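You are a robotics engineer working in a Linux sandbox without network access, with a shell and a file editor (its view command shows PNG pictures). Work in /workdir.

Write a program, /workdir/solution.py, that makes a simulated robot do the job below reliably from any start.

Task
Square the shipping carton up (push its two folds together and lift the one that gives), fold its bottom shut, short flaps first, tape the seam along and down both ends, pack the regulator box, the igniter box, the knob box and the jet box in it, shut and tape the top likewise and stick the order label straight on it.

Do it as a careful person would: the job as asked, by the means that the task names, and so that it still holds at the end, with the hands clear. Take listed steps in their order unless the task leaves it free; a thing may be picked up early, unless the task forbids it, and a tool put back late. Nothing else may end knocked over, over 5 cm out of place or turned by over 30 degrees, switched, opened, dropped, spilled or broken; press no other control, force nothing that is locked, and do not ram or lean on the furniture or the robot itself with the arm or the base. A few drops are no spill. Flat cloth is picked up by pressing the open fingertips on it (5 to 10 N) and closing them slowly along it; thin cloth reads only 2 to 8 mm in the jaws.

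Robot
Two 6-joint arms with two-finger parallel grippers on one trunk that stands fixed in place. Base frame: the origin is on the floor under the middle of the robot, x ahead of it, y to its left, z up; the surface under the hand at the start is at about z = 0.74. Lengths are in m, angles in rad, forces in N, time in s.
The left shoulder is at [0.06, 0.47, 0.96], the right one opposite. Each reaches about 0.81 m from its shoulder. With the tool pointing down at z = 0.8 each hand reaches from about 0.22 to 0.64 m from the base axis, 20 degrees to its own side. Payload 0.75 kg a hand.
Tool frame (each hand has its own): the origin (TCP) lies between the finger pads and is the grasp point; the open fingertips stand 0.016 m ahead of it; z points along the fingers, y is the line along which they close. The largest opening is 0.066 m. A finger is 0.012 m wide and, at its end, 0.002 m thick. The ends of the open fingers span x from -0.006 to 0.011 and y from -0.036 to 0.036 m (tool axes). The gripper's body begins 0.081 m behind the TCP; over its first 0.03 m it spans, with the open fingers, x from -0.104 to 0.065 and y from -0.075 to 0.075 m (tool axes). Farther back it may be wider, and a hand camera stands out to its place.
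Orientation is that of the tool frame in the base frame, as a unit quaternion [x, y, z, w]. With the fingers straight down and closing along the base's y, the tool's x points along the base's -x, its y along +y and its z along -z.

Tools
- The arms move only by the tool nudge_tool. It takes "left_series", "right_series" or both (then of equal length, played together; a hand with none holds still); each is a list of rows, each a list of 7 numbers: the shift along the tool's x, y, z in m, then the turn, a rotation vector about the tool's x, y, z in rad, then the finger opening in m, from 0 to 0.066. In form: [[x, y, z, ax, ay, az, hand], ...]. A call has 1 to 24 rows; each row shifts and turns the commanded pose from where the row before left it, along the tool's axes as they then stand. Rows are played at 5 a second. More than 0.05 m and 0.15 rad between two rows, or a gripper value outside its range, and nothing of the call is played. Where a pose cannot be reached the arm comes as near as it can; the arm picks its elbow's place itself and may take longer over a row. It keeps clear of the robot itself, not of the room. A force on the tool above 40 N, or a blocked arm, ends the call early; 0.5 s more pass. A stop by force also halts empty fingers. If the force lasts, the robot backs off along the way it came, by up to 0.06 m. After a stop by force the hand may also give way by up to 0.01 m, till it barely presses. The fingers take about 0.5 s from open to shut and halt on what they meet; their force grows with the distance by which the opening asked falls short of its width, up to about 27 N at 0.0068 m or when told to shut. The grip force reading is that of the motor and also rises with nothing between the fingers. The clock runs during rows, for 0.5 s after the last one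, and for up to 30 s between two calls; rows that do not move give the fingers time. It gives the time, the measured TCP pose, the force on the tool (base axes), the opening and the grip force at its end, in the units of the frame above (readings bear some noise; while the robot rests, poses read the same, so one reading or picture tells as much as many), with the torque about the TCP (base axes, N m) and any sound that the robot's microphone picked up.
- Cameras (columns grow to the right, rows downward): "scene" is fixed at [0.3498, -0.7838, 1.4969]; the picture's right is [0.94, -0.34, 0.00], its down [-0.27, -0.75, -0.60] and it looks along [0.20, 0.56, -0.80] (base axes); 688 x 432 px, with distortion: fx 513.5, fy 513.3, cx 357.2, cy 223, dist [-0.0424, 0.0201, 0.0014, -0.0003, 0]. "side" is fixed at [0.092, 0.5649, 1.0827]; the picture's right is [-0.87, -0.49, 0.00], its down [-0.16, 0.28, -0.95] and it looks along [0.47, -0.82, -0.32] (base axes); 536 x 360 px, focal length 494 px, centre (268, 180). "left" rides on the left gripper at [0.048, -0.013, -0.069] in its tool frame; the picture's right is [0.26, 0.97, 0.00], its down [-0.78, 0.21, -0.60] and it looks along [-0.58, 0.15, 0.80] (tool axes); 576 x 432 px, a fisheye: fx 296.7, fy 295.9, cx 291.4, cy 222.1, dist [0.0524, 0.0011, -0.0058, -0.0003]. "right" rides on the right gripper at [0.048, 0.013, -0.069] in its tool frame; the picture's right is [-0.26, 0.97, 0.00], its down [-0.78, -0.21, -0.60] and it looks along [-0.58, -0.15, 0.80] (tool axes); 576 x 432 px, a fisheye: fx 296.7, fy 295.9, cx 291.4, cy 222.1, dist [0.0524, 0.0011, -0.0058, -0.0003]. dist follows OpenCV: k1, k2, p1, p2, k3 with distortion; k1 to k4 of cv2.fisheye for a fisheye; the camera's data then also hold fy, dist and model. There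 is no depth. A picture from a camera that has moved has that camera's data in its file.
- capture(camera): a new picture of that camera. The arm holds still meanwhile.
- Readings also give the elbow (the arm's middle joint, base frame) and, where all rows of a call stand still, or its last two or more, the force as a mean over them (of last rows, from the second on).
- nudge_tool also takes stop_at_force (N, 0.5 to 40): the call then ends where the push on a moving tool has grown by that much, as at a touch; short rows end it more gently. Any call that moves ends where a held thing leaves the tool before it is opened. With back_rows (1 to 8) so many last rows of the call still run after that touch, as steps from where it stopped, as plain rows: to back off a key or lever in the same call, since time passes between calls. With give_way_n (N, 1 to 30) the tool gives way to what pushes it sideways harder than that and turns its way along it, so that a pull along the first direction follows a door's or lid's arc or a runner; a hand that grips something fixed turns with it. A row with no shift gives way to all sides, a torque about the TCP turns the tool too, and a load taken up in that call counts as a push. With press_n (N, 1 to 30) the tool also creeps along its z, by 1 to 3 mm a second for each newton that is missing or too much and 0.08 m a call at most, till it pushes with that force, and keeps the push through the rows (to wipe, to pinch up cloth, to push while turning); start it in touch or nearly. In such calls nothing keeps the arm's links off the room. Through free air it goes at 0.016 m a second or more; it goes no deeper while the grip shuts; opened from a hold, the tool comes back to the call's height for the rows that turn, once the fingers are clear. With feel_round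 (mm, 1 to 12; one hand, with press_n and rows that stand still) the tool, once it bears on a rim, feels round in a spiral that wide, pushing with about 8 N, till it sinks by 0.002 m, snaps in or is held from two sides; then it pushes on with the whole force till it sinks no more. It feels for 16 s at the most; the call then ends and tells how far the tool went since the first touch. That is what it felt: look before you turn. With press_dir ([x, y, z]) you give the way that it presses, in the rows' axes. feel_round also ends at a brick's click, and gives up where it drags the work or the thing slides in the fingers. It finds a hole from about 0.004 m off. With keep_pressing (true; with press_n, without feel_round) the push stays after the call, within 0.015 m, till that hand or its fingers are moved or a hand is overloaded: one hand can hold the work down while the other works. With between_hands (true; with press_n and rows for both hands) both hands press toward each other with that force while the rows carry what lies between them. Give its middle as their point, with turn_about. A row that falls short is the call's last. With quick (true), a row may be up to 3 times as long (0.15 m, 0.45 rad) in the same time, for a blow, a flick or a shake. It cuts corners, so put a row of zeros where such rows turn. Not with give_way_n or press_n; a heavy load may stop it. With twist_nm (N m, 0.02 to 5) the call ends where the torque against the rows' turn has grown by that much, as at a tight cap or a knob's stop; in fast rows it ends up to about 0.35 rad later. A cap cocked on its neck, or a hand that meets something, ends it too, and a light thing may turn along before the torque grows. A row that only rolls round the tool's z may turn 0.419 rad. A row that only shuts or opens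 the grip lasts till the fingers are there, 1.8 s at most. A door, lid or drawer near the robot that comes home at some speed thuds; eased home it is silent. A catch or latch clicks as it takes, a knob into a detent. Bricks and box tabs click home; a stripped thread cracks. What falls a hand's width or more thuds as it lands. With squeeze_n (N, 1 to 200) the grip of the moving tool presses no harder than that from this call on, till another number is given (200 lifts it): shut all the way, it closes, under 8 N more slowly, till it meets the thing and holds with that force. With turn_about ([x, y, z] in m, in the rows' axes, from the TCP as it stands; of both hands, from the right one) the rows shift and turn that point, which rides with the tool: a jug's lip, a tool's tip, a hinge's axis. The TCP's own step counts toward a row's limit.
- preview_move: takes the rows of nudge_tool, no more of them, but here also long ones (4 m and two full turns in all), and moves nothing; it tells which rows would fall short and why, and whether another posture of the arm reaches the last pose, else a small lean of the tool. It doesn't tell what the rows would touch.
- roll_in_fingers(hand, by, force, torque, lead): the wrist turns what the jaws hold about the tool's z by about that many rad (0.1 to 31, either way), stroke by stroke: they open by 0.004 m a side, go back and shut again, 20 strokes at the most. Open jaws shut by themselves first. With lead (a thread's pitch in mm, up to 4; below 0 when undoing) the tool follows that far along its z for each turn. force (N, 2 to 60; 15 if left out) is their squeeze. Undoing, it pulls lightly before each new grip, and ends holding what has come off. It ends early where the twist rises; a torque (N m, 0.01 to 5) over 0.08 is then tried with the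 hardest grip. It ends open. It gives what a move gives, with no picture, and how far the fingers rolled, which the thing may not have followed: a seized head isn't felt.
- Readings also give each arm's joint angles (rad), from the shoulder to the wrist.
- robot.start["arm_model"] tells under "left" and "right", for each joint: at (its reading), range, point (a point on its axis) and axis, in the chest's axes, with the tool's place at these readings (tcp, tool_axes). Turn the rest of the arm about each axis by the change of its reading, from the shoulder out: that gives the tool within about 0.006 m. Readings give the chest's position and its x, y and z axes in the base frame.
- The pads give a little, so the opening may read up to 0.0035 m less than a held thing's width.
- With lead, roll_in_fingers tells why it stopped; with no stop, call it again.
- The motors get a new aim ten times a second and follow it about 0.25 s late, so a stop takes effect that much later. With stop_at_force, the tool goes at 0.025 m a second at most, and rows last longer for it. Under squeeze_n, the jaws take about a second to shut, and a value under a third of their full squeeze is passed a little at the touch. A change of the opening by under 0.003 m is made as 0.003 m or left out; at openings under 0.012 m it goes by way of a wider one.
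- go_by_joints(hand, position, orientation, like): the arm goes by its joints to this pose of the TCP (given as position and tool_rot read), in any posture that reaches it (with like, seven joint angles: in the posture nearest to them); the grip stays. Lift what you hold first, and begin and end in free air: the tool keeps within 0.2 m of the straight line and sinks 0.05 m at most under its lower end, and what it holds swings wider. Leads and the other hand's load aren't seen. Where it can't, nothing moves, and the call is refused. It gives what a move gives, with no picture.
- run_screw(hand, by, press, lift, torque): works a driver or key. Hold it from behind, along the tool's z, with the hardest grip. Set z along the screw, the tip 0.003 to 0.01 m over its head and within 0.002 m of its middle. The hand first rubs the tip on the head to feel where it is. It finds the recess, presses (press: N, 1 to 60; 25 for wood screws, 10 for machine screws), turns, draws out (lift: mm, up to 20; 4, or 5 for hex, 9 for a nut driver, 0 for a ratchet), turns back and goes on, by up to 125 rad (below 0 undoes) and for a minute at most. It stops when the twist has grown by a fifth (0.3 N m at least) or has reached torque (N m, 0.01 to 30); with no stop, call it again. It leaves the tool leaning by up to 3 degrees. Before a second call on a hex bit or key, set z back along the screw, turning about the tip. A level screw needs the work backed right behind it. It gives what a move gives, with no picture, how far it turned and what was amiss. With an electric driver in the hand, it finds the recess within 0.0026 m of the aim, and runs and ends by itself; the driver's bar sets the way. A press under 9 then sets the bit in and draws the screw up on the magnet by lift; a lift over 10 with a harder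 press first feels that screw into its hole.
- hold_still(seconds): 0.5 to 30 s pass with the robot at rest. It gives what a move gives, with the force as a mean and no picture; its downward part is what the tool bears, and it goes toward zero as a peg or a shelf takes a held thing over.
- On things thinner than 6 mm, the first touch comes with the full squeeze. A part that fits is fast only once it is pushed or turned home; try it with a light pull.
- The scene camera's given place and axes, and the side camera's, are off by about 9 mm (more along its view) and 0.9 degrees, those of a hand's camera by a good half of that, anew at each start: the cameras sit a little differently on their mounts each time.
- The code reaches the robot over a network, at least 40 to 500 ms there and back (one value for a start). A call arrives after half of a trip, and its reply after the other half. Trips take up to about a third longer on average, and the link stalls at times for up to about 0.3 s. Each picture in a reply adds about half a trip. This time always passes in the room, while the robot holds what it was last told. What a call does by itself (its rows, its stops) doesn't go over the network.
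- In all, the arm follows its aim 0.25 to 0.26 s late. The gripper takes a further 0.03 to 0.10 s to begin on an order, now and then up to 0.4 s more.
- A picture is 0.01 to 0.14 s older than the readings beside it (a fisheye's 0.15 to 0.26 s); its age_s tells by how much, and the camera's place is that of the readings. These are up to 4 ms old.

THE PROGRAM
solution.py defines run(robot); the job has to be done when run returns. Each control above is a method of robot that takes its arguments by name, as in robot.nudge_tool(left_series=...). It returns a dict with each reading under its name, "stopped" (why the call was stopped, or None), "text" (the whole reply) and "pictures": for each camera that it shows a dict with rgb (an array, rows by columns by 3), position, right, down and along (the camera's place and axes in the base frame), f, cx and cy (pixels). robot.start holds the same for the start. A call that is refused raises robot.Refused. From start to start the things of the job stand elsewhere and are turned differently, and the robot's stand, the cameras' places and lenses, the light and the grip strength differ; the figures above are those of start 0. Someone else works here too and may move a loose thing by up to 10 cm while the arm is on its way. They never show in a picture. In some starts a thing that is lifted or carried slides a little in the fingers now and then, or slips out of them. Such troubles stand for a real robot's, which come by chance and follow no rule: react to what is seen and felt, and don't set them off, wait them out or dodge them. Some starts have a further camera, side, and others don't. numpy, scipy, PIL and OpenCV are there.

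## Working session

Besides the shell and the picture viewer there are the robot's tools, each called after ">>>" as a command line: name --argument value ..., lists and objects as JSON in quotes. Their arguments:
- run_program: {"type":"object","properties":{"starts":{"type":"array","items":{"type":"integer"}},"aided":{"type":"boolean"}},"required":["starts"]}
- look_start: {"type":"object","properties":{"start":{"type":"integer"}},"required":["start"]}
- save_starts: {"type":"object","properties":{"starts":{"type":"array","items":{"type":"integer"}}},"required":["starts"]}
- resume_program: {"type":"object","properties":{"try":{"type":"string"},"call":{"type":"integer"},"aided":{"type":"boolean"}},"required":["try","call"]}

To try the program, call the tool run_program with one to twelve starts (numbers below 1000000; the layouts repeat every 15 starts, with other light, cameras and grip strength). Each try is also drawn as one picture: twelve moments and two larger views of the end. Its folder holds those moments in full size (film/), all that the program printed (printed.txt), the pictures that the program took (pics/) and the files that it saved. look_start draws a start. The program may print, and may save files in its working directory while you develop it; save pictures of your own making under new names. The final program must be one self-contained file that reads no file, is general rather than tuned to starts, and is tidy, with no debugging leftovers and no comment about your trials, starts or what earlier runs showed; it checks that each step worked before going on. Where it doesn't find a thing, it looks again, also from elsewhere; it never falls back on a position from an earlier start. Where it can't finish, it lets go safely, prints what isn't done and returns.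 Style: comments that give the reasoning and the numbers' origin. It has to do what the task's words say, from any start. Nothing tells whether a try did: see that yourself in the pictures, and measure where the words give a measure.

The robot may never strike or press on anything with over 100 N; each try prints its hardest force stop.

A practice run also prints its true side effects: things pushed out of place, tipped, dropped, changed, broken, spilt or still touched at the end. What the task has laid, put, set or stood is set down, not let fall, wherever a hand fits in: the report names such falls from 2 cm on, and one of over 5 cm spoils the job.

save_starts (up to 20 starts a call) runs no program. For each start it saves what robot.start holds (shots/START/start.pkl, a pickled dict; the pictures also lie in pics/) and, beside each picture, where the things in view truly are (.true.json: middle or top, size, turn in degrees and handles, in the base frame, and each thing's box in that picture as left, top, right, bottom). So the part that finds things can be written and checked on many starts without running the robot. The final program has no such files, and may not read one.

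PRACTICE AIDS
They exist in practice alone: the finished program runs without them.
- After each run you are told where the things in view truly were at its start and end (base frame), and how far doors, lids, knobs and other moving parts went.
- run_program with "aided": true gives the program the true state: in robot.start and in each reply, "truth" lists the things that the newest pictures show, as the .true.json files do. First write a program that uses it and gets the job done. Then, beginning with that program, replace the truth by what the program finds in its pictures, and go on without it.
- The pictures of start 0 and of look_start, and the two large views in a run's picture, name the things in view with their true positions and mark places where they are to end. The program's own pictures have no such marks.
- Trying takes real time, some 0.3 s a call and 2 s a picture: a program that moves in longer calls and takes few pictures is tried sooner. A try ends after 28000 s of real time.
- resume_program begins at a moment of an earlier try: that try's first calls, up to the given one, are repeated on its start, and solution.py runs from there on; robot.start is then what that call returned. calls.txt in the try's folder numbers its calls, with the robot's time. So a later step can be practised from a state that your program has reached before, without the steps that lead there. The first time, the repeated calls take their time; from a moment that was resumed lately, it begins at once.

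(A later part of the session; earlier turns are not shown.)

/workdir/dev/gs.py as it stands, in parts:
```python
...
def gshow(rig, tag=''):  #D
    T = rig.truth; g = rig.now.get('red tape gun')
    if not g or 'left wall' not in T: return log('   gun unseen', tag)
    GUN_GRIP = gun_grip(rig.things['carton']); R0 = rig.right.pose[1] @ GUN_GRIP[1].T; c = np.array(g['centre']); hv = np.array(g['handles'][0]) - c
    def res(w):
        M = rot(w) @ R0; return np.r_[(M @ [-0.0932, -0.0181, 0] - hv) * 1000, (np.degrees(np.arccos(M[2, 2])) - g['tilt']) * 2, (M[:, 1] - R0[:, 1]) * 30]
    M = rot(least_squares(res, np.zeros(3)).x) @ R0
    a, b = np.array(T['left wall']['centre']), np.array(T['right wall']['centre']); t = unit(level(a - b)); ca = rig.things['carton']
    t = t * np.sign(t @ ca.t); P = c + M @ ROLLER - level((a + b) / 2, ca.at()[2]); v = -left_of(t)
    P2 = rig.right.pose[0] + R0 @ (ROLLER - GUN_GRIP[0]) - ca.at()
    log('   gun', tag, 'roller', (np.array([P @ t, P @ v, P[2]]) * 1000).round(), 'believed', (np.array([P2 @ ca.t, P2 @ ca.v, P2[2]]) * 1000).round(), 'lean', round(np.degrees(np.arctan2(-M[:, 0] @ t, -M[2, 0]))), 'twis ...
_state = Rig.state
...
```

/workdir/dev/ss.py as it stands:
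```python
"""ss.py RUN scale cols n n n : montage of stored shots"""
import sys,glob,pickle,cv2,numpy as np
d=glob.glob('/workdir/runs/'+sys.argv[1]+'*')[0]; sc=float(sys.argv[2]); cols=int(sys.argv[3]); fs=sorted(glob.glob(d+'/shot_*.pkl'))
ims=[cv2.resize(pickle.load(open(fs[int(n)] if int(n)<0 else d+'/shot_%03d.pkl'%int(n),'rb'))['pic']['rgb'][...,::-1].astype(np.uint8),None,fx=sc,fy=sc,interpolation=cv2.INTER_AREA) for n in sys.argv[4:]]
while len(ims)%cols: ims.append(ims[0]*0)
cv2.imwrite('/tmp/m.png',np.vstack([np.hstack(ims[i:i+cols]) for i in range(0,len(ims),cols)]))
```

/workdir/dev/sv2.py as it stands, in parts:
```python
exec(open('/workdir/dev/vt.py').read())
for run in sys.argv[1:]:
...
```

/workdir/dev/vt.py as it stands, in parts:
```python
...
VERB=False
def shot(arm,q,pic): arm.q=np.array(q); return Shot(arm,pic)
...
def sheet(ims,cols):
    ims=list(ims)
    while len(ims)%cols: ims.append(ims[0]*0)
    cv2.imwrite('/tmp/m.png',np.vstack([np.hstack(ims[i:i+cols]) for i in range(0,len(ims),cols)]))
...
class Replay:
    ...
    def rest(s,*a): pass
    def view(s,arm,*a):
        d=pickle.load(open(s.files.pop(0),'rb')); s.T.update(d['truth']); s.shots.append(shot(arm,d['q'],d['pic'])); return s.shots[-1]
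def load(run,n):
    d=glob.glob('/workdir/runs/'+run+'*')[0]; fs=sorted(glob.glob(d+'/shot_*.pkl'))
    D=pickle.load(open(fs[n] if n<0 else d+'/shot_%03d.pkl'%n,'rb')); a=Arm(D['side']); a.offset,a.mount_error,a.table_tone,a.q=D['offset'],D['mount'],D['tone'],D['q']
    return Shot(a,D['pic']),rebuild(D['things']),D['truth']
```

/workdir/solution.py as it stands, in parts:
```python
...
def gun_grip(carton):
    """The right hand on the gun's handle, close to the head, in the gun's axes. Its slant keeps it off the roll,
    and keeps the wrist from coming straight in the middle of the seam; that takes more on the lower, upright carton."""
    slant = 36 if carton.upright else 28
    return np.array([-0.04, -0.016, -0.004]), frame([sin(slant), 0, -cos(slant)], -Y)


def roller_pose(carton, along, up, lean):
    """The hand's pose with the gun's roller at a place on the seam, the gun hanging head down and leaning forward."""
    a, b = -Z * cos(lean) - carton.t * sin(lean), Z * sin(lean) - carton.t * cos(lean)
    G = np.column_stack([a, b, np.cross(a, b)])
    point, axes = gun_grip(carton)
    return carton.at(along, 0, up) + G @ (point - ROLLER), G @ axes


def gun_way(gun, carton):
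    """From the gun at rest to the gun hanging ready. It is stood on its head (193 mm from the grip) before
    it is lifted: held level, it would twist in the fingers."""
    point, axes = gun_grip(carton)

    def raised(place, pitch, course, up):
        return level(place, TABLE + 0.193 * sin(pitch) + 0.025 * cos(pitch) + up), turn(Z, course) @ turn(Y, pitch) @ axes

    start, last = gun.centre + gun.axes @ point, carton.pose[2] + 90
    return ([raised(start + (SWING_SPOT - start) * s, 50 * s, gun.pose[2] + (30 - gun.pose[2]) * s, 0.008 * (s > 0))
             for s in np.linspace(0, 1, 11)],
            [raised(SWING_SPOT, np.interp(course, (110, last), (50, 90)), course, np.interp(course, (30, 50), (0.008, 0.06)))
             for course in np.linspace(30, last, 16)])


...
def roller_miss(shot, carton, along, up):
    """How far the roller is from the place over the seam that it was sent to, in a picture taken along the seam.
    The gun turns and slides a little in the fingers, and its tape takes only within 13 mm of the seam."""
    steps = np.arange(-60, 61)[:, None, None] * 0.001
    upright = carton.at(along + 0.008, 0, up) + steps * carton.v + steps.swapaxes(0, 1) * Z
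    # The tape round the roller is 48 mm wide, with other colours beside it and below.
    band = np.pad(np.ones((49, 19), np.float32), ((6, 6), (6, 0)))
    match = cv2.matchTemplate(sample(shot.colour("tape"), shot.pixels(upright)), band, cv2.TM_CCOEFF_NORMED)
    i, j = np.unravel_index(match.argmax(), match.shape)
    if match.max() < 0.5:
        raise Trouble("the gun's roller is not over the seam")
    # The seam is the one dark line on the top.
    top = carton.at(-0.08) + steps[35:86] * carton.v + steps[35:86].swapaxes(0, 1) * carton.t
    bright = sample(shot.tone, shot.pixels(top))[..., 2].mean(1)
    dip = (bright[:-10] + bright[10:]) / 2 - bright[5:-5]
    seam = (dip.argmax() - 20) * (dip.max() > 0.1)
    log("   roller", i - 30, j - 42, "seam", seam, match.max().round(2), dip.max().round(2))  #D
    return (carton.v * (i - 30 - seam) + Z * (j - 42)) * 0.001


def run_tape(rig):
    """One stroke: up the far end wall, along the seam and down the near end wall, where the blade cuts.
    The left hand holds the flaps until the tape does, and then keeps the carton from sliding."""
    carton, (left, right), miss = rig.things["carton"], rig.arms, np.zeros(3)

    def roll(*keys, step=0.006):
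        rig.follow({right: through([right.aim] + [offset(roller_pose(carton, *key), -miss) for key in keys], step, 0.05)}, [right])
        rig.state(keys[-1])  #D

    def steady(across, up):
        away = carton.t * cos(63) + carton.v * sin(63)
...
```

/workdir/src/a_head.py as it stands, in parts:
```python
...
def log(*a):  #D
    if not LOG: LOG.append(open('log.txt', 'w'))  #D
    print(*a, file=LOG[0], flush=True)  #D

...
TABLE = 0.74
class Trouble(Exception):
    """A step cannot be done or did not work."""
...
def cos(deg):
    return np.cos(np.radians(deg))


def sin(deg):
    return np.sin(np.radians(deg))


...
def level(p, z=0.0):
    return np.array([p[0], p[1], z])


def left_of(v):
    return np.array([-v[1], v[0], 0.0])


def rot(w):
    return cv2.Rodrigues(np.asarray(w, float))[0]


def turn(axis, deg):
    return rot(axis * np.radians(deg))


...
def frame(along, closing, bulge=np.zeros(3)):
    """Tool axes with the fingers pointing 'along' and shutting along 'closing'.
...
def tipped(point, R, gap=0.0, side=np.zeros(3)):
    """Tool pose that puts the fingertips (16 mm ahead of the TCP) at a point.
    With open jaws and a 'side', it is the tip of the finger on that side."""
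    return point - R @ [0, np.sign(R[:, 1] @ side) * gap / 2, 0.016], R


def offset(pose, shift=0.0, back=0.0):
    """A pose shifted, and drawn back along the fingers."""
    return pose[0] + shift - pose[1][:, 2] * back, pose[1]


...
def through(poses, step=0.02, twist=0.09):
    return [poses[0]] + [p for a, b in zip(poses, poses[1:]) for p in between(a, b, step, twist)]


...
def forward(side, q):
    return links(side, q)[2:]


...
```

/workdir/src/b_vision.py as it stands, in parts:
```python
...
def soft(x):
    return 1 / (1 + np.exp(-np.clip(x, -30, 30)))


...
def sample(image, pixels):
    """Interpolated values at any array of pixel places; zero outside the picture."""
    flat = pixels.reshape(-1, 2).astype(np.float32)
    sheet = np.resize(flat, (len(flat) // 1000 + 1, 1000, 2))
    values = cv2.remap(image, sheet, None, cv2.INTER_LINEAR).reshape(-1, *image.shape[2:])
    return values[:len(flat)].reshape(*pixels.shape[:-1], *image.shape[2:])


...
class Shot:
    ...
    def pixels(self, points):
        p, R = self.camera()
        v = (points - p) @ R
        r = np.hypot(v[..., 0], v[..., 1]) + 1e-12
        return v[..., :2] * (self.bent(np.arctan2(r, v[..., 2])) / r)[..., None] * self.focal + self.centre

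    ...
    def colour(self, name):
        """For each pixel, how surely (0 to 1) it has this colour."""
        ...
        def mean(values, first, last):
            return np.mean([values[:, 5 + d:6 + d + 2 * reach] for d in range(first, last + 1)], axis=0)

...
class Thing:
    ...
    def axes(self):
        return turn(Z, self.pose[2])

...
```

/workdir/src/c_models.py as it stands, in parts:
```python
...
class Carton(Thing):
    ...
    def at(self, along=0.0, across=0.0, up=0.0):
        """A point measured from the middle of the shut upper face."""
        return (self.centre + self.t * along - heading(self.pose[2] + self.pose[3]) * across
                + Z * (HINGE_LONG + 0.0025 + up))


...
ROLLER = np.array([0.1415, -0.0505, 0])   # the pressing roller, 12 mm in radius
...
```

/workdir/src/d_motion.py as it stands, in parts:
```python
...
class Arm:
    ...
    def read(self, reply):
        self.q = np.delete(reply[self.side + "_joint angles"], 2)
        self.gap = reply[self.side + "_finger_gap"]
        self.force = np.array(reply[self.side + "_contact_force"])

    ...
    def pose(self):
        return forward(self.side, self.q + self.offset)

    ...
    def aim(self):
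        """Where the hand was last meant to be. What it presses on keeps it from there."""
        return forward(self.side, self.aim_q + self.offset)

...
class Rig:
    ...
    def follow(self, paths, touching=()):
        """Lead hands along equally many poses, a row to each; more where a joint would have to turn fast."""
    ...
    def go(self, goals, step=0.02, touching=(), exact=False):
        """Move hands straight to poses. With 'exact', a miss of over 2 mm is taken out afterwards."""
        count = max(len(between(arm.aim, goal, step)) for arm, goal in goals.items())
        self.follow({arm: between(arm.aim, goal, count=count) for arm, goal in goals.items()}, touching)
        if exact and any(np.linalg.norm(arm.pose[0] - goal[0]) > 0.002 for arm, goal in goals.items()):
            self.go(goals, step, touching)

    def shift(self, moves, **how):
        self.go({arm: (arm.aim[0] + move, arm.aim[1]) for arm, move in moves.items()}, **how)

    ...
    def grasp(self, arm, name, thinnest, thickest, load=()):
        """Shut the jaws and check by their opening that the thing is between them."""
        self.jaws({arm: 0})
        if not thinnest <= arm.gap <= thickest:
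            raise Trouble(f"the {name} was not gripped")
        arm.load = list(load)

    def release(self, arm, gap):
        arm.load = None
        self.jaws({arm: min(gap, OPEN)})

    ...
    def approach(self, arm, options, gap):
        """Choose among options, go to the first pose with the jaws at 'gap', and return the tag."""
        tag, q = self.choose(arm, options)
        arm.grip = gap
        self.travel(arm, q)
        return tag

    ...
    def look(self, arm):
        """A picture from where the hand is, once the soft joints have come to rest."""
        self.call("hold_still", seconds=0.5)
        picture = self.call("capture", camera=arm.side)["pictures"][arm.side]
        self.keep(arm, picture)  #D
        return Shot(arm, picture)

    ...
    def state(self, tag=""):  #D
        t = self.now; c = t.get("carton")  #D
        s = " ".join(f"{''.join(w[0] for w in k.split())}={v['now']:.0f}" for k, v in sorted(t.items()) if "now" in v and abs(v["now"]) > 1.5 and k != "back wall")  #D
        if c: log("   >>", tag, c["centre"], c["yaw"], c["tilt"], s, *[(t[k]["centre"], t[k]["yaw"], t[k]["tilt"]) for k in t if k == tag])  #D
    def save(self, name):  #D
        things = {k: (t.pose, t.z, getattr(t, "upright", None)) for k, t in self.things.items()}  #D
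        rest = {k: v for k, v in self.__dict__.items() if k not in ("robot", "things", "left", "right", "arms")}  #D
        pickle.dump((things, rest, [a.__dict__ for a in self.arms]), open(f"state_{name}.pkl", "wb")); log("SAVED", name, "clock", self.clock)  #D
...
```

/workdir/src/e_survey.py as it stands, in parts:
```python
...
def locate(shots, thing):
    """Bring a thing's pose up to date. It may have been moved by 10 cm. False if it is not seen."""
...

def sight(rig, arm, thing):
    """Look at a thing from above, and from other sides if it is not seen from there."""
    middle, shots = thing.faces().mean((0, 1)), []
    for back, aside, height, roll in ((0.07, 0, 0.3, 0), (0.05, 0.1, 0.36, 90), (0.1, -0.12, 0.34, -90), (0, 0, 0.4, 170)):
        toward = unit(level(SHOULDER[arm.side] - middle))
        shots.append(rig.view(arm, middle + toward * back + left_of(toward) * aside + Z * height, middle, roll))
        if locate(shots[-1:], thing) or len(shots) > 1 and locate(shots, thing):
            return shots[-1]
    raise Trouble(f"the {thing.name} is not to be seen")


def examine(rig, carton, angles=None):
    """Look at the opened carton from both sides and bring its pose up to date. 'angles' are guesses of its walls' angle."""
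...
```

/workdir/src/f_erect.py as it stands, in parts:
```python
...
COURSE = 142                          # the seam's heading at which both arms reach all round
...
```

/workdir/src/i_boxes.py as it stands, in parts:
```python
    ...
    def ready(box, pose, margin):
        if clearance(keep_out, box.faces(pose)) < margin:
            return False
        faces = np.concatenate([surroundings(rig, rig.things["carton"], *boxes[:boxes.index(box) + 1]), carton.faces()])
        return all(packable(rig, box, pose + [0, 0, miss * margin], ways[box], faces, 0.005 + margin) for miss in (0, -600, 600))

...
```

>>> resume_program --try "081_start13" --call 207 --aided true

```text
start 13: the program ran to its end; ended at 608 s after 46 calls; force stops 0; side effects: none; picture: runs/083_start13/film.png
truly, at the start (base frame, m): shipping carton middle [0.497, -0.247, 0.742], turned -107.0 degrees; regulator box middle [0.402, -0.04, 0.759], turned -92.0 degrees; shipping carton inside top [0.454, -0.234, 0.828], turned -107.0 degrees; igniter box middle [0.379, 0.078, 0.755], turned 89.0 degrees; knob box middle [0.462, 0.196, 0.759], turned 114.0 degrees; jet box middle [0.562, 0.179, 0.753], turned 103.0 degrees; order label middle [0.575, 0.039, 0.815], turned -98.0 degrees; shipping carton back bottom flap middle [0.359, -0.383, 0.752], turned to 0.0 degrees (shut 90.0, open 0.0); shipping carton front bottom flap middle [0.407, -0.22, 0.742], turned to 0.0 degrees (shut 90.0, open 0.0); shipping carton back wall middle [0.449, -0.41, 0.752], turned to 178.0 degrees (shut 90.0, open 0.0); shipping carton left bottom flap middle [0.421, -0.188, 0.749], turned to 0.0 degrees (shut 90.0, open 0.0); shipping carton right bottom flap middle [0.353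, -0.418, 0.745], turned to -0.0 degrees (shut 90.0, open 0.0); shipping carton left wall middle [0.507, -0.213, 0.749], turned to 2.0 degrees (shut 90.0, open 0.0); shipping carton right wall middle [0.439, -0.444, 0.745], turned to 2.0 degrees (shut 90.0, open 0.0); label feeder middle [0.6, 0.036, 0.777], turned -98.0 degrees; rack post middle [0.489, 0.343, 0.806], turned -90.0 degrees
truly, at the end (base frame, m): shipping carton middle [0.348, -0.115, 0.876], turned -37.0 degrees; regulator box middle [0.366, 0.161, 0.759], turned -91.0 degrees; shipping carton inside top [0.4, -0.046, 0.921], turned -37.0 degrees; igniter box middle [0.338, 0.235, 0.755], turned 89.0 degrees; knob box middle [0.462, 0.196, 0.759], turned 114.0 degrees; jet box middle [0.562, 0.179, 0.753], turned 103.0 degrees; order label middle [0.575, 0.039, 0.815], turned -98.0 degrees; shipping carton left bottom flap middle [0.339, -0.002, 0.922], turned to 91.1 degrees (shut 90.0, open 0.0); shipping carton left wall middle [0.305, 0.025, 0.876], turned to 87.7 degrees (shut 90.0, open 0.0); shipping carton right bottom flap middle [0.466, -0.094, 0.923], turned to 90.5 degrees (shut 90.0, open 0.0); shipping carton right wall middle [0.5, -0.121, 0.876], turned to 87.7 degrees (shut 90.0, open 0.0); shipping carton front bottom flap middle [0.374, -0.081, 0.927], turned to 90.2 degrees (shut 90.0, open 0.0); shipping carton back bottom flap middle [0.431, -0.015, 0.927], turned to 90.3 degrees (shut 90.0, open 0.0); shipping carton left top flap middle [0.305, 0.026, 0.787], turned to -0.3 degrees (shut 90.0, open 0.0); shipping carton back wall middle [0.457, 0.02, 0.876], turned to 92.2 degrees (shut 90.0, open 0.0); shipping carton right top flap middle [0.5, -0.121, 0.787], turned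 to -0.2 degrees (shut 90.0, open 0.0)
truly, parts that move: shipping carton back bottom flap turns from 90 (shut) to 0 (open) degrees: 0 at the start, 0 to 90.3 on the way, 90.3 at the end; shipping carton front bottom flap turns from 90 (shut) to 0 (open) degrees: 0 at the start, 0 to 90.3 on the way, 90.2 at the end; shipping carton back wall turns from 90 (shut) to 0 (open) degrees: 178 at the start, 92.2 to 178 on the way, 92.2 at the end; shipping carton left bottom flap turns from 90 (shut) to 0 (open) degrees: 0 at the start, 0 to 91.2 on the way, 91.1 at the end; shipping carton right bottom flap turns from 90 (shut) to 0 (open) degrees: -0 at the start, -0 to 90.5 on the way, 90.5 at the end; shipping carton left wall turns from 90 (shut) to 0 (open) degrees: 2 at the start, 2 to 87.8 on the way, 87.7 at the end; shipping carton right wall turns from 90 (shut) to 0 (open) degrees: 2 at the start, 2 to 87.8 on the way, 87.7 at the end; shipping carton back top flap turns from 90 (shut) to 0 (open) degrees: 0.7 at the start, -0.4 to 0.7 on the way, 0.7 at the end
```

```bash
cd /workdir; dev/lg 'roller|heard|stopped|TROUB' 130; python3 dev/ss.py 083 0.7 3 -3 -2 -1
```

```text
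 roller 17 -8 seam -2 0.88 0.14
 gun roller [-149 0 33] believed [-153 -19 40] lean -23 twist [0 8 -1] F [-8 -2 -6]
 gun roller [-134 -3 -58] believed [-122 -20 -41] lean -17 twist [0 7 5] F [14 -1 -4]
 gun roller [-134 -1 -28] believed [-121 -22 -9] lean -16 twist [1 8 6] F [4 -2 -9]
 gun roller [-111 -2 23] believed [-114 -19 33] lean -14 twist [0 7 0] F [1 0 -8]
 heard: rip
 gun roller [-104 1 14] believed [-108 -12 24] lean -10 twist [0 6 -1] F [8 2 6]
 heard: rip, rip, rip
 gun roller [-48 4 14] believed [-52 -11 23] lean 2 twist [1 6 -1] F [6 2 9]
 heard: rip, rip
 gun roller [18 4 14] believed [15 -11 23] lean 13 twist [0 6 -1] F [-2 -6 8]
 heard: rip, rip, rip
 gun roller [70 -7 11] believed [88 -12 12] lean 37 twist [-2 3 5] F [1 -8 1]
 heard: rip, rip
 gun roller [109 -13 10] believed [128 -15 6] lean 50 twist [-3 2 6] F [2 -9 -2]
 gun roller [160 -19 -22] believed [158 -19 -7] lean 50 twist [2 1 -3] F [3 -10 -4]
 gun roller [136 -20 -34] believed [123 -18 -12] lean 44 twist [4 0 -7] F [-5 13 -4]
 gun roller [135 -20 -65] believed [119 -17 -41] lean 43 twist [4 0 -8] F [-3 3 -1]
 gun roller [190 -20 -50] believed [160 -16 -39] lean 1 twist [1 1 -8] F [0 10 0]
 heard: snap
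 gun roller [250 -6 -57] believed [236 -17 -43] lean 5 twist [1 6 -4] F [0 -9 -6]
```

View /tmp/m.png

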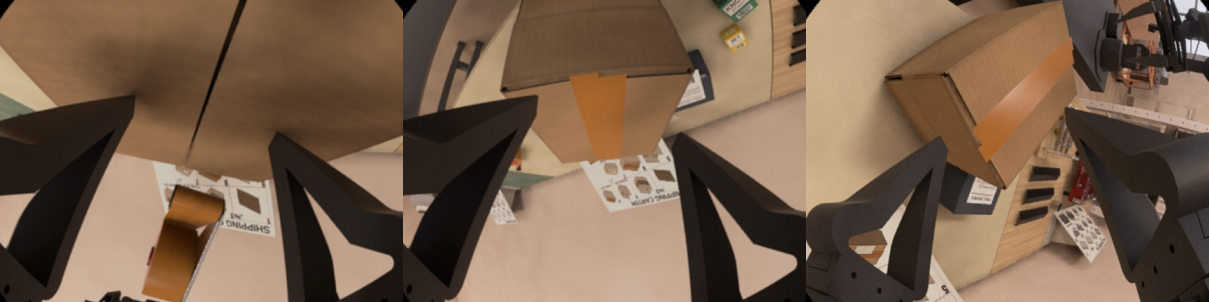

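```bash
cd /workdir; cat > src/h_tape.py <<'E'
# ------------------------------------------------------------------- taping

SWING_SPOT = np.array([0.43, -0.52, 0])   # where the hand turns the gun round, clear of the carton
AIMING = (-0.11, 0.045, -14)              # where the roller is shown to the left camera


def gun_grip(carton):
    """The right hand on the gun's handle, close to the head, in the gun's axes. Its slant keeps it off the roll,
    and keeps the wrist from coming straight in the middle of the seam; that takes more on the lower, upright carton."""
    slant = 36 if carton.upright else 28
    return np.array([-0.04, -0.016, -0.004]), frame([sin(slant), 0, -cos(slant)], -Y)


def roller_pose(carton, grip, along, up, lean):
    """The hand's pose with the gun's roller at a place on the seam, the gun hanging head down and leaning forward."""
    a, b = -Z * cos(lean) - carton.t * sin(lean), Z * sin(lean) - carton.t * cos(lean)
    G = np.column_stack([a, b, np.cross(a, b)])
    return carton.at(along, 0, up) + G @ (grip[0] - ROLLER), G @ grip[1]


def gun_way(place, grip):
    """From the gun at rest to the gun hanging ready. It is stood on its head (193 mm from the grip) before
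    it is lifted: held level, it would twist in the fingers."""
    def raised(point, pitch, course, up):
        return level(point, TABLE + 0.193 * sin(pitch) + 0.025 * cos(pitch) + up), turn(Z, course) @ turn(Y, pitch) @ grip[1]

    start, last = level(place) + turn(Z, place[2]) @ grip[0], COURSE + 90
    return ([raised(start + (SWING_SPOT - start) * s, 50 * s, place[2] + (30 - place[2]) * s, 0.008 * (s > 0))
             for s in np.linspace(0, 1, 11)],
            [raised(SWING_SPOT, np.interp(course, (110, last), (50, 90)), course, np.interp(course, (30, 50), (0.008, 0.06)))
             for course in np.linspace(30, last, 16)])


def fetch_gun(rig, grip):
    arm, gun = rig.right, rig.things["tape gun"]
    sight(rig, arm, gun)
    lift, swing = gun_way(gun.pose, grip)
    rig.approach(arm, [(0, [offset(lift[0], Z * 0.12)] + lift + swing + [roller_pose(rig.things["carton"], grip, *AIMING)], None)], 0.05)
    confirm(rig, arm, gun)
    lift, swing = gun_way(gun.pose, grip)
    rig.go({arm: offset(lift[0], Z * 0.05)}, exact=True)
    rig.go({arm: lift[0]}, 0.01, exact=True)
    rig.grasp(arm, gun.name, 0.015, 0.036)
    rig.follow({arm: through(lift, 0.012, 0.06)}, [arm])
    rig.follow({arm: through(swing, 0.02, 0.1)})


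def stow_gun(rig, grip):
    arm = rig.right
    lift, swing = gun_way(rig.things["tape gun"].pose, grip)
    rig.shift({arm: Z * 0.12 - rig.things["carton"].v * 0.05})
    rig.go({arm: (level(swing[-1][0], arm.aim[0][2]), swing[-1][1])}, 0.03)
    rig.follow({arm: through([arm.aim] + swing[::-1], 0.02, 0.1)})
    rig.follow({arm: through(lift[::-1], 0.012, 0.06)}, [arm])
    rig.release(arm, 0.05)
    rig.go({arm: offset(arm.aim, Z * 0.08, 0.05)})


def roller_miss(shot, carton):
    """How far the roller lies beside and above the place where it is shown, in a picture taken along the seam."""
    steps = np.arange(-60, 61)[:, None, None] * 0.001
    upright = carton.at(AIMING[0] + 0.008, 0, AIMING[1]) + steps * carton.v + steps.swapaxes(0, 1) * Z
    # The tape round the roller is 48 mm wide, with other colours beside it and below.
    band = np.pad(np.ones((49, 19), np.float32), ((6, 6), (6, 0)))
    match = cv2.matchTemplate(sample(shot.colour("tape"), shot.pixels(upright)), band, cv2.TM_CCOEFF_NORMED)
    i, j = np.unravel_index(match.argmax(), match.shape)
    if match.max() < 0.5:
        raise Trouble("the gun's roller is not over the seam")
    # The seam is the one dark line on the top.
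    top = carton.at(-0.07) + steps[35:86] * carton.v + steps[35:86].swapaxes(0, 1) * carton.t
    bright = sample(shot.tone, shot.pixels(top))[..., 2].mean(1)
    dip = (bright[:-10] + bright[10:]) / 2 - bright[5:-5]
    seam = (dip.argmax() - 20) * (dip.max() > 0.08)
    log("   roller", i - 30, j - 42, "seam", seam, match.max().round(2), dip.max().round(2))  #D
    return (i - 30 - seam) * 0.001, (j - 42) * 0.001


def aim_gun(rig, grip):
    """The gun turns and slides a little in the fingers, and its tape takes only within 13 mm of the seam.
    So the grip is measured, by the camera of the hand that holds the flaps. Returns the true grip."""
    carton, (left, right) = rig.things["carton"], rig.arms
    rig.shift({left: -Z * 0.012}, touching=[left])
    rig.go({right: (level(right.aim[0], roller_pose(carton, grip, *AIMING)[0][2]), right.aim[1])})
    for _ in range(3):
        rig.go({right: roller_pose(carton, grip, *AIMING)}, exact=True)
        aside, up = roller_miss(rig.look(left), carton)
        grip = grip[0] + X * up, rot(-Y * aside / (ROLLER - grip[0])[0]) @ grip[1]
        rig.held = grip  #D
        if np.hypot(aside, up) < 0.008:
            break
    return grip


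def run_tape(rig, grip):
    """One stroke: up the far end wall, along the seam and down the near end wall, where the blade cuts.
    The left hand holds the flaps until the tape does, and then keeps the carton from sliding."""
    carton, (left, right) = rig.things["carton"], rig.arms

    def roll(*keys, step=0.006):
        rig.follow({right: through([right.aim] + [roller_pose(carton, grip, *key) for key in keys], step, 0.05)}, [right])
        rig.state(keys[-1])  #D

    def steady(across, up):
        away = carton.t * cos(63) + carton.v * sin(63)
        return tipped(carton.at(0, across, up), frame(-Z - away, left_of(away), Z))

    roll((-0.152, 0.03, -22), step=0.012)
    rig.go({right: roller_pose(carton, grip, -0.15, -0.044, -24)}, 0.012, exact=True)
    # The roller (12 mm in radius) is aimed 32 mm into the end walls and about 20 mm into the top.
    roll((-0.104, -0.04, -24))
    roll((-0.104, -0.008, -24))
    roll((-0.108, 0.01, -22), (-0.112, 0.03, -14))
    roll((-0.11, -0.006, -8))
    roll((-0.05, -0.007, 3))
    rig.shift({left: Z * 0.065})
    left.grip = 0
    rig.go({left: steady(0.062, 0.02)}, exact=True)
    rig.go({left: steady(0.062, -0.026)}, 0.006, [left])
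    roll((0.02, -0.008, 12))
    roll((0.1, -0.008, 28))
    rig.go({left: steady(0.012, -0.028)}, 0.01, [left])
    # Pressed on the top, the roller trails by up to 20 mm; so it is sent well past the near edge and comes back.
    roll((0.135, -0.006, 42))
    roll((0.158, -0.002, 52))
    roll((0.112, -0.002, 52), step=0.004)
    roll((0.112, -0.036, 52))
    roll((0.14, -0.042, 45), (0.15, -0.046, 20), (0.16, -0.046, 8))
    roll((0.24, -0.046, 8))
    rig.shift({left: Z * 0.1 + carton.v * 0.05})


def tape_seam(rig):
    carton = rig.things["carton"]
    locate([rig.view(rig.right, carton.at(-0.24, -0.1, 0.24), carton.centre)], carton)
    grip = gun_grip(carton)
    fetch_gun(rig, grip)
    rig.save("gun")  #D
    grip = aim_gun(rig, grip)
    run_tape(rig, grip)
    rig.rest(rig.left)
    stow_gun(rig, grip)
    examine(rig, carton)


E
python3 - <<'E'
p='/workdir/dev/gs.py'; s=open(p).read()
s=s.replace("GUN_GRIP = gun_grip(rig.things['carton']);","GUN_GRIP = getattr(rig,'held',None) or gun_grip(rig.things['carton']);"); open(p,'w').write(s)
p='/workdir/src/e_survey.py'; s=open(p).read()
s=s.replace('''def sight(''','''def confirm(rig, arm, thing):
    """A last look from just above a thing, before it is touched. It takes out what the arm's calibration leaves."""
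    planned = thing.pose.copy()
    if not locate([rig.look(arm)], thing) or np.linalg.norm(thing.pose[:2] - planned[:2]) > 0.02:
        raise Trouble(f"the {thing.name} is not where it was")


def sight(''')
open(p,'w').write(s)
E
cat > dev/x1.py <<'E'
def exp(rig):
    carton,(left,right)=rig.things['carton'],rig.arms
    grip=aim_gun(rig,gun_grip(carton)); run_tape(rig,grip); rig.rest(left); stow_gun(rig,grip)
    rig.view(left, carton.at(0.28,0,0.1), carton.at(0.08))
    rig.view(right, carton.at(-0.26,-0.04,0.12), carton.at(-0.08))
STEPS=[exp]
E
dev/cfg "('081','gun',0)" 99 dev/gs.py dev/x1.py
```

```text
(no output)
```

>>> resume_program --try "081_start13" --call 207 --aided true

```text
start 13: the program ran to its end; ended at 612 s after 50 calls; force stops 0; side effects: none; picture: runs/084_start13/film.png
truly, at the start (base frame, m): shipping carton middle [0.497, -0.247, 0.742], turned -107.0 degrees; regulator box middle [0.402, -0.04, 0.759], turned -92.0 degrees; shipping carton inside top [0.454, -0.234, 0.828], turned -107.0 degrees; igniter box middle [0.379, 0.078, 0.755], turned 89.0 degrees; knob box middle [0.462, 0.196, 0.759], turned 114.0 degrees; jet box middle [0.562, 0.179, 0.753], turned 103.0 degrees; order label middle [0.575, 0.039, 0.815], turned -98.0 degrees; shipping carton back bottom flap middle [0.359, -0.383, 0.752], turned to 0.0 degrees (shut 90.0, open 0.0); shipping carton front bottom flap middle [0.407, -0.22, 0.742], turned to 0.0 degrees (shut 90.0, open 0.0); shipping carton back wall middle [0.449, -0.41, 0.752], turned to 178.0 degrees (shut 90.0, open 0.0); shipping carton left bottom flap middle [0.421, -0.188, 0.749], turned to 0.0 degrees (shut 90.0, open 0.0); shipping carton right bottom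 flap middle [0.353, -0.418, 0.745], turned to -0.0 degrees (shut 90.0, open 0.0); shipping carton left wall middle [0.507, -0.213, 0.749], turned to 2.0 degrees (shut 90.0, open 0.0); shipping carton right wall middle [0.439, -0.444, 0.745], turned to 2.0 degrees (shut 90.0, open 0.0); label feeder middle [0.6, 0.036, 0.777], turned -98.0 degrees; rack post middle [0.489, 0.343, 0.806], turned -90.0 degrees
truly, at the end (base frame, m): shipping carton middle [0.347, -0.116, 0.876], turned -37.0 degrees; regulator box middle [0.366, 0.161, 0.759], turned -91.0 degrees; shipping carton inside top [0.399, -0.046, 0.921], turned -37.0 degrees; igniter box middle [0.338, 0.235, 0.755], turned 89.0 degrees; knob box middle [0.462, 0.196, 0.759], turned 114.0 degrees; jet box middle [0.562, 0.179, 0.753], turned 103.0 degrees; order label middle [0.575, 0.039, 0.815], turned -98.0 degrees; shipping carton left bottom flap middle [0.338, -0.002, 0.922], turned to 91.1 degrees (shut 90.0, open 0.0); shipping carton left wall middle [0.305, 0.025, 0.876], turned to 87.7 degrees (shut 90.0, open 0.0); shipping carton right bottom flap middle [0.466, -0.095, 0.923], turned to 90.4 degrees (shut 90.0, open 0.0); shipping carton right wall middle [0.499, -0.122, 0.876], turned to 87.7 degrees (shut 90.0, open 0.0); shipping carton front bottom flap middle [0.373, -0.081, 0.927], turned to 90.2 degrees (shut 90.0, open 0.0); shipping carton back bottom flap middle [0.431, -0.015, 0.927], turned to 90.3 degrees (shut 90.0, open 0.0); shipping carton left top flap middle [0.305, 0.025, 0.787], turned to -0.3 degrees (shut 90.0, open 0.0); shipping carton right top flap middle [0.499, -0.122, 0.787], turned to -0.2 degrees (shut 90.0, open 0.0); shipping carton back wall middle [0.457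, 0.019, 0.876], turned to 92.3 degrees (shut 90.0, open 0.0)
truly, parts that move: shipping carton back bottom flap turns from 90 (shut) to 0 (open) degrees: 0 at the start, 0 to 90.3 on the way, 90.3 at the end; shipping carton front bottom flap turns from 90 (shut) to 0 (open) degrees: 0 at the start, 0 to 90.3 on the way, 90.2 at the end; shipping carton back wall turns from 90 (shut) to 0 (open) degrees: 178 at the start, 92.2 to 178 on the way, 92.3 at the end; shipping carton left bottom flap turns from 90 (shut) to 0 (open) degrees: 0 at the start, 0 to 91.2 on the way, 91.1 at the end; shipping carton right bottom flap turns from 90 (shut) to 0 (open) degrees: -0 at the start, -0 to 90.4 on the way, 90.4 at the end; shipping carton left wall turns from 90 (shut) to 0 (open) degrees: 2 at the start, 2 to 87.8 on the way, 87.7 at the end; shipping carton right wall turns from 90 (shut) to 0 (open) degrees: 2 at the start, 2 to 87.8 on the way, 87.7 at the end; shipping carton back top flap turns from 90 (shut) to 0 (open) degrees: 0.7 at the start, -0.5 to 0.7 on the way, 0.3 at the end
```

```bash
cd /workdir; dev/lg 'roller|heard|stopped|TROUB' 130; python3 dev/ss.py 084 0.6 3 -3 -2 -1
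```

```text
 roller 11 -1 seam -2 0.9 0.23
 roller -1 3 seam -2 0.92 0.23
 gun roller [-152 -1 28] believed [-156 0 30] lean -22 twist [0 1 -1] F [-12 -2 -8]
 gun roller [-134 -4 -61] believed [-119 -3 -48] lean -17 twist [0 1 5] F [14 0 -4]
 heard: rip
 gun roller [-133 -3 -33] believed [-118 -3 -20] lean -16 twist [0 1 6] F [3 -2 -9]
 heard: rip
 gun roller [-111 7 21] believed [-112 2 27] lean -14 twist [0 3 0] F [6 2 -4]
 gun roller [-101 9 13] believed [-107 7 17] lean -11 twist [0 2 -2] F [9 4 9]
 heard: rip, rip, rip
 gun roller [-44 7 13] believed [-50 6 16] lean 1 twist [0 1 -2] F [6 2 9]
 heard: rip, rip, rip
 gun roller [14 -4 12] believed [12 8 16] lean 14 twist [1 -3 0] F [-1 -6 8]
 heard: rip, rip
 gun roller [73 -9 12] believed [91 5 6] lean 38 twist [0 -3 7] F [0 -8 2]
 heard: rip, rip
 gun roller [115 -13 11] believed [130 3 0] lean 51 twist [-1 -4 7] F [1 -10 -2]
 gun roller [167 -10 -18] believed [160 1 -7] lean 49 twist [2 -3 -3] F [2 -12 -6]
 gun roller [137 -12 -24] believed [125 -1 -13] lean 47 twist [2 -2 -4] F [-5 14 -4]
 gun roller [137 -10 -57] believed [123 0 -41] lean 45 twist [3 -3 -6] F [-3 3 -1]
 gun roller [184 -10 -49] believed [164 2 -44] lean 2 twist [1 -2 -6] F [-1 10 -1]
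 heard: snap
 gun roller [245 3 -59] believed [239 -1 -51] lean 7 twist [-1 4 -1] F [0 -9 -6]
```

View /tmp/m.png

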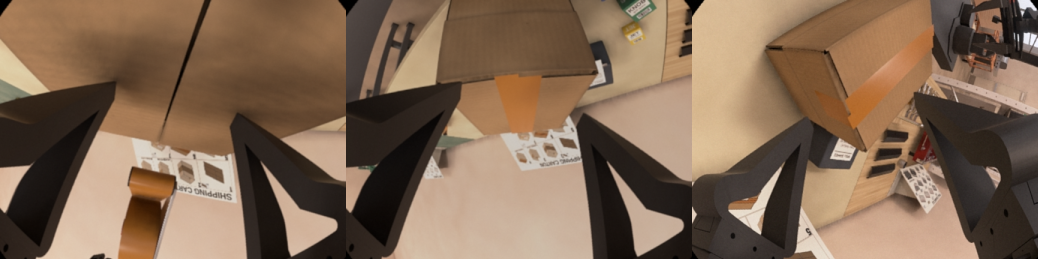

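```bash
cd /workdir; python3 - <<'E'
p='/workdir/dev/gs.py'; s=open(p).read()
s=s.replace("'twist', np.degrees","'tilt', round(-np.degrees(M[2,2]),1), 'yaw', round(np.degrees(M[:,2] @ t),1), 'twist', np.degrees"); open(p,'w').write(s)
E
cat > dev/x1.py <<'E'
def exp(rig):
    carton,(left,right)=rig.things['carton'],rig.arms
    grip=aim_gun(rig,gun_grip(carton))
    def P(k,lat=0,tilt=0,yaw=0):
        p,R=roller_pose(carton,grip,*k); c=carton.at(k[0],0,k[1]); M=turn(Z,yaw)@turn(-carton.t,tilt)
        return c+M@(p-c)+carton.v*lat*0.001, M@R
    def roll(*ps,step=0.006,show=True):
        rig.follow({right: through([right.aim]+list(ps),step,0.05)},[right])
        if show: gshow(rig)
    for how in [(8,),(14,),(22,),(-14,),(-20,),(-28,),(0,6),(0,-8)]:
        log('TEST top',how)
        roll(P((-0.11,0.035,0),*how),step=0.02,show=False); roll(P((-0.11,-0.006,0),*how)); roll(P((-0.06,-0.006,0),*how)); roll(P((-0.06,0.05,0),*how),P((-0.12,0.07,0)),step=0.02,show=False)
    roll(P((-0.16,0.04,-24)),step=0.02,show=False)
    for how in [(0,8),(0,-8),(0,0,4),(0,0,-4),(10,0,4),(-10,0,-4),(14,),(-14,)]:
        log('TEST wall',how)
        roll(P((-0.152,-0.034,-24),*how),step=0.02,show=False); roll(P((-0.104,-0.034,-24),*how)); roll(P((-0.104,-0.004,-24),*how)); roll(P((-0.17,0.03,-20)),step=0.02,show=False)
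STEPS=[exp]
E
dev/cfg "('081','gun',0)" 99 dev/gs.py dev/x1.py
```

```text
(no output)
```

>>> resume_program --try "081_start13" --call 207 --aided true

```text
start 13: the program ran to its end; ended at 646 s after 76 calls; force stops 0; side effects: spares back bottom is still touched; spares front bottom is still touched; sp gun is still touched; picture: runs/085_start13/film.png
truly, at the start (base frame, m): shipping carton middle [0.497, -0.247, 0.742], turned -107.0 degrees; regulator box middle [0.402, -0.04, 0.759], turned -92.0 degrees; shipping carton inside top [0.454, -0.234, 0.828], turned -107.0 degrees; igniter box middle [0.379, 0.078, 0.755], turned 89.0 degrees; knob box middle [0.462, 0.196, 0.759], turned 114.0 degrees; jet box middle [0.562, 0.179, 0.753], turned 103.0 degrees; order label middle [0.575, 0.039, 0.815], turned -98.0 degrees; shipping carton back bottom flap middle [0.359, -0.383, 0.752], turned to 0.0 degrees (shut 90.0, open 0.0); shipping carton front bottom flap middle [0.407, -0.22, 0.742], turned to 0.0 degrees (shut 90.0, open 0.0); shipping carton back wall middle [0.449, -0.41, 0.752], turned to 178.0 degrees (shut 90.0, open 0.0); shipping carton left bottom flap middle [0.421, -0.188, 0.749], turned to 0.0 degrees (shut 90.0, open 0.0); shipping carton right bottom flap middle [0.353, -0.418, 0.745], turned to -0.0 degrees (shut 90.0, open 0.0); shipping carton left wall middle [0.507, -0.213, 0.749], turned to 2.0 degrees (shut 90.0, open 0.0); shipping carton right wall middle [0.439, -0.444, 0.745], turned to 2.0 degrees (shut 90.0, open 0.0); label feeder middle [0.6, 0.036, 0.777], turned -98.0 degrees; rack post middle [0.489, 0.343, 0.806], turned -90.0 degrees
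truly, at the end (base frame, m): shipping carton middle [0.347, -0.117, 0.876], turned -37.0 degrees; regulator box middle [0.366, 0.161, 0.759], turned -91.0 degrees; shipping carton inside top [0.399, -0.048, 0.921], turned -37.0 degrees; igniter box middle [0.338, 0.235, 0.755], turned 89.0 degrees; knob box middle [0.462, 0.196, 0.759], turned 114.0 degrees; jet box middle [0.562, 0.179, 0.753], turned 103.0 degrees; order label middle [0.575, 0.039, 0.815], turned -98.0 degrees; shipping carton back bottom flap middle [0.431, -0.017, 0.927], turned to 90.3 degrees (shut 90.0, open 0.0); shipping carton front bottom flap middle [0.373, -0.083, 0.927], turned to 90.3 degrees (shut 90.0, open 0.0); shipping carton left bottom flap middle [0.338, -0.004, 0.922], turned to 91.1 degrees (shut 90.0, open 0.0); red tape gun middle [0.615, -0.208, 1.051], turned 116.0 degrees; shipping carton right bottom flap middle [0.466, -0.096, 0.923], turned to 90.6 degrees (shut 90.0, open 0.0); shipping carton back wall middle [0.457, 0.018, 0.876], turned to 92.3 degrees (shut 90.0, open 0.0); shipping carton left wall middle [0.305, 0.024, 0.876], turned to 87.7 degrees (shut 90.0, open 0.0); shipping carton right wall middle [0.5, -0.123, 0.876], turned to 87.7 degrees (shut 90.0, open 0.0); shipping carton back top flap middle [0.457, 0.018, 0.783], turned to -0.3 degrees (shut 90.0, open 0.0)
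truly, parts that move: shipping carton back bottom flap turns from 90 (shut) to 0 (open) degrees: 0 at the start, 0 to 90.3 on the way, 90.3 at the end; shipping carton front bottom flap turns from 90 (shut) to 0 (open) degrees: 0 at the start, 0 to 90.3 on the way, 90.3 at the end; shipping carton back wall turns from 90 (shut) to 0 (open) degrees: 178 at the start, 92.2 to 178 on the way, 92.3 at the end; shipping carton left bottom flap turns from 90 (shut) to 0 (open) degrees: 0 at the start, 0 to 91.2 on the way, 91.1 at the end; shipping carton right bottom flap turns from 90 (shut) to 0 (open) degrees: -0 at the start, -0 to 90.7 on the way, 90.6 at the end; shipping carton left wall turns from 90 (shut) to 0 (open) degrees: 2 at the start, 2 to 87.8 on the way, 87.7 at the end; shipping carton right wall turns from 90 (shut) to 0 (open) degrees: 2 at the start, 2 to 87.8 on the way, 87.7 at the end; shipping carton back top flap turns from 90 (shut) to 0 (open) degrees: 0.7 at the start, -0.6 to 0.7 on the way, -0.3 at the end
```

```bash
cd /workdir; dev/lg 'TEST|roller|heard|stopped|TROUB' 130 | sed 's/ gun roller//; s/believed \[[^]]*\] //; s/ F \[.*//; s/heard: //' | tr '\n' '|' | sed 's/TEST/\n/g'
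```

```text
 roller 10 -1 seam -2 0.91 0.2| roller -2 1 seam -2 0.92 0.21|
 top (8,)| rip| [-103 13 12] lean -2 tilt 0.8 yaw 0.4 twist [0 -1 -1]| rip| [-56 7 12] lean -1 tilt 0.8 yaw 0.2 twist [1 -1 -1]|
 top (14,)| [-100 19 12] lean -3 tilt 0.9 yaw 0.4 twist [0 -2 -2]| rip, rip| [-53 9 12] lean -2 tilt -0.1 yaw 0.1 twist [0 -2 -2]|
 top (22,)| [-99 21 12] lean -3 tilt -0.1 yaw 0.2 twist [0 -3 -2]| [-55 17 12] lean -2 tilt 0.0 yaw -0.1 twist [0 -2 -2]|
 top (-14,)| [-100 -16 12] lean -4 tilt -1.1 yaw 0.6 twist [0 -4 -3]| [-52 -24 12] lean -3 tilt -1.2 yaw 0.3 twist [1 -3 -3]|
 top (-20,)| [-102 -25 12] lean -3 tilt -1.2 yaw 0.7 twist [0 -4 -2]| [-56 -28 12] lean -2 tilt -1.0 yaw -0.4 twist [0 -3 -2]|
 top (-28,)| [-103 -35 12] lean -3 tilt -2.0 yaw 0.3 twist [0 -5 -3]| [-52 -39 12] lean -2 tilt -2.0 yaw -0.0 twist [0 -5 -2]|
 top (0, 6)| snap, rip| [-95 -19 12] lean -6 tilt -0.1 yaw 0.7 twist [0 -8 -4]| [-45 -23 12] lean -5 tilt -0.5 yaw 0.4 twist [1 -8 -5]|
 top (0, -8)| [-102 -12 14] lean -2 tilt -10.8 yaw -1.2 twist [0 -5 -2]| rip| [-58 -23 16] lean -1 tilt -13.9 yaw -0.2 twist [0 -8 -1]|
 wall (0, 8)| snap| [-133 -29 -54] lean -17 tilt 0.7 yaw -4.1 twist [-1 -8 4]| [-133 -32 -28] lean -16 tilt -0.3 yaw -5.2 twist [-1 -9 5]|
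 wall (0, -8)| [-133 -18 -50] lean -17 tilt -10.9 yaw -2.1 twist [0 -3 5]| [-134 -19 -27] lean -16 tilt -10.9 yaw -2.1 twist [0 -3 5]|
 wall (0, 0, 4)| [-135 15 -60] lean -16 tilt 5.8 yaw -2.6 twist [0 6 6]| [-135 13 -34] lean -16 tilt 5.8 yaw -2.9 twist [0 6 6]|
 wall (0, 0, -4)| [-135 16 -62] lean -15 tilt 7.0 yaw 5.5 twist [0 7 6]| [-134 15 -36] lean -15 tilt 6.8 yaw 4.7 twist [0 7 7]|
 wall (10, 0, 4)| [-136 26 -69] lean -15 tilt 5.9 yaw -2.7 twist [0 7 7]| [-135 23 -41] lean -15 tilt 5.1 yaw -3.2 twist [0 6 7]|
 wall (-10, 0, -4)| [-133 3 -67] lean -15 tilt 6.6 yaw 5.0 twist [0 7 6]| [-134 5 -41] lean -15 tilt 6.8 yaw 4.9 twist [0 7 7]|
 wall (14,)| [-134 33 -71] lean -15 tilt 7.9 yaw 2.4 twist [0 9 6]| [-134 29 -44] lean -15 tilt 6.7 yaw 1.5 twist [0 7 7]|
 wall (-14,)| [-133 3 -71] lean -16 tilt 7.7 yaw 2.1 twist [0 8 6]| [-132 3 -45] lean -15 tilt 7.9 yaw 1.9 twist [0 8 6]|
```

```bash
cd /workdir; cat > /tmp/t.py <<'E'
exec(open('/workdir/dev/vt.py').read()); exec(open('/workdir/dev/gs.py').read()); VERB=True
ims=[]
class R: pass
for run,al,up in (('082',-0.125,0.03),('083',-0.11,0.045),('084',-0.11,0.045),('085',-0.11,0.045)):
  for n in range(-len(glob.glob(f'/workdir/runs/{run}*/shot_*.pkl')),0):
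    s,th,T=load(run,n); c=th['carton']
    if s.arm.side!='left' or abs(s.q[0]-1.05)>0.1: continue
    ac=np.arange(-60,61)*0.001; hs=np.arange(-30,130)*0.001
    P=c.at(al,0,up)+ac[None,:,None]*c.v+hs[::-1,None,None]*Z
    px=s.pixels(P); ims.append(cv2.resize(sample(s.rgb,px)[...,::-1].astype(np.uint8),None,fx=1.3,fy=1.3))
    tone=sample(s.tone,px); m=soft((tone[...,1]-0.4)/0.05)*soft((tone[...,0]-0.15)/0.04)*soft((0.75-tone[...,0])/0.04)
    ims.append(cv2.resize(np.repeat((m*255).astype(np.uint8)[...,None],3,-1),None,fx=1.3,fy=1.3))
    g=T['red tape gun']; hv=np.array(g['handles'][0])-g['centre']; print(run,n,'true tilt',g['tilt']-90, 'hv lateral',(np.degrees(-hv@c.v/hv[2])).round(1), 'centre lat',((g['centre']-c.at())@c.v*1000).round())
sheet(ims,8)
E
python3 /tmp/t.py
```

```text
082 -3 true tilt 5 hv lateral 5.4 centre lat -4.0
082 -1 true tilt 5 hv lateral 5.1 centre lat -6.0
083 -3 true tilt 7 hv lateral 7.2 centre lat -4.0
084 -4 true tilt 5 hv lateral 5.4 centre lat -5.0
084 -3 true tilt 2 hv lateral 1.5 centre lat -7.0
085 -2 true tilt 5 hv lateral 5.0 centre lat -5.0
085 -1 true tilt 1 hv lateral 2.0 centre lat -7.0
```

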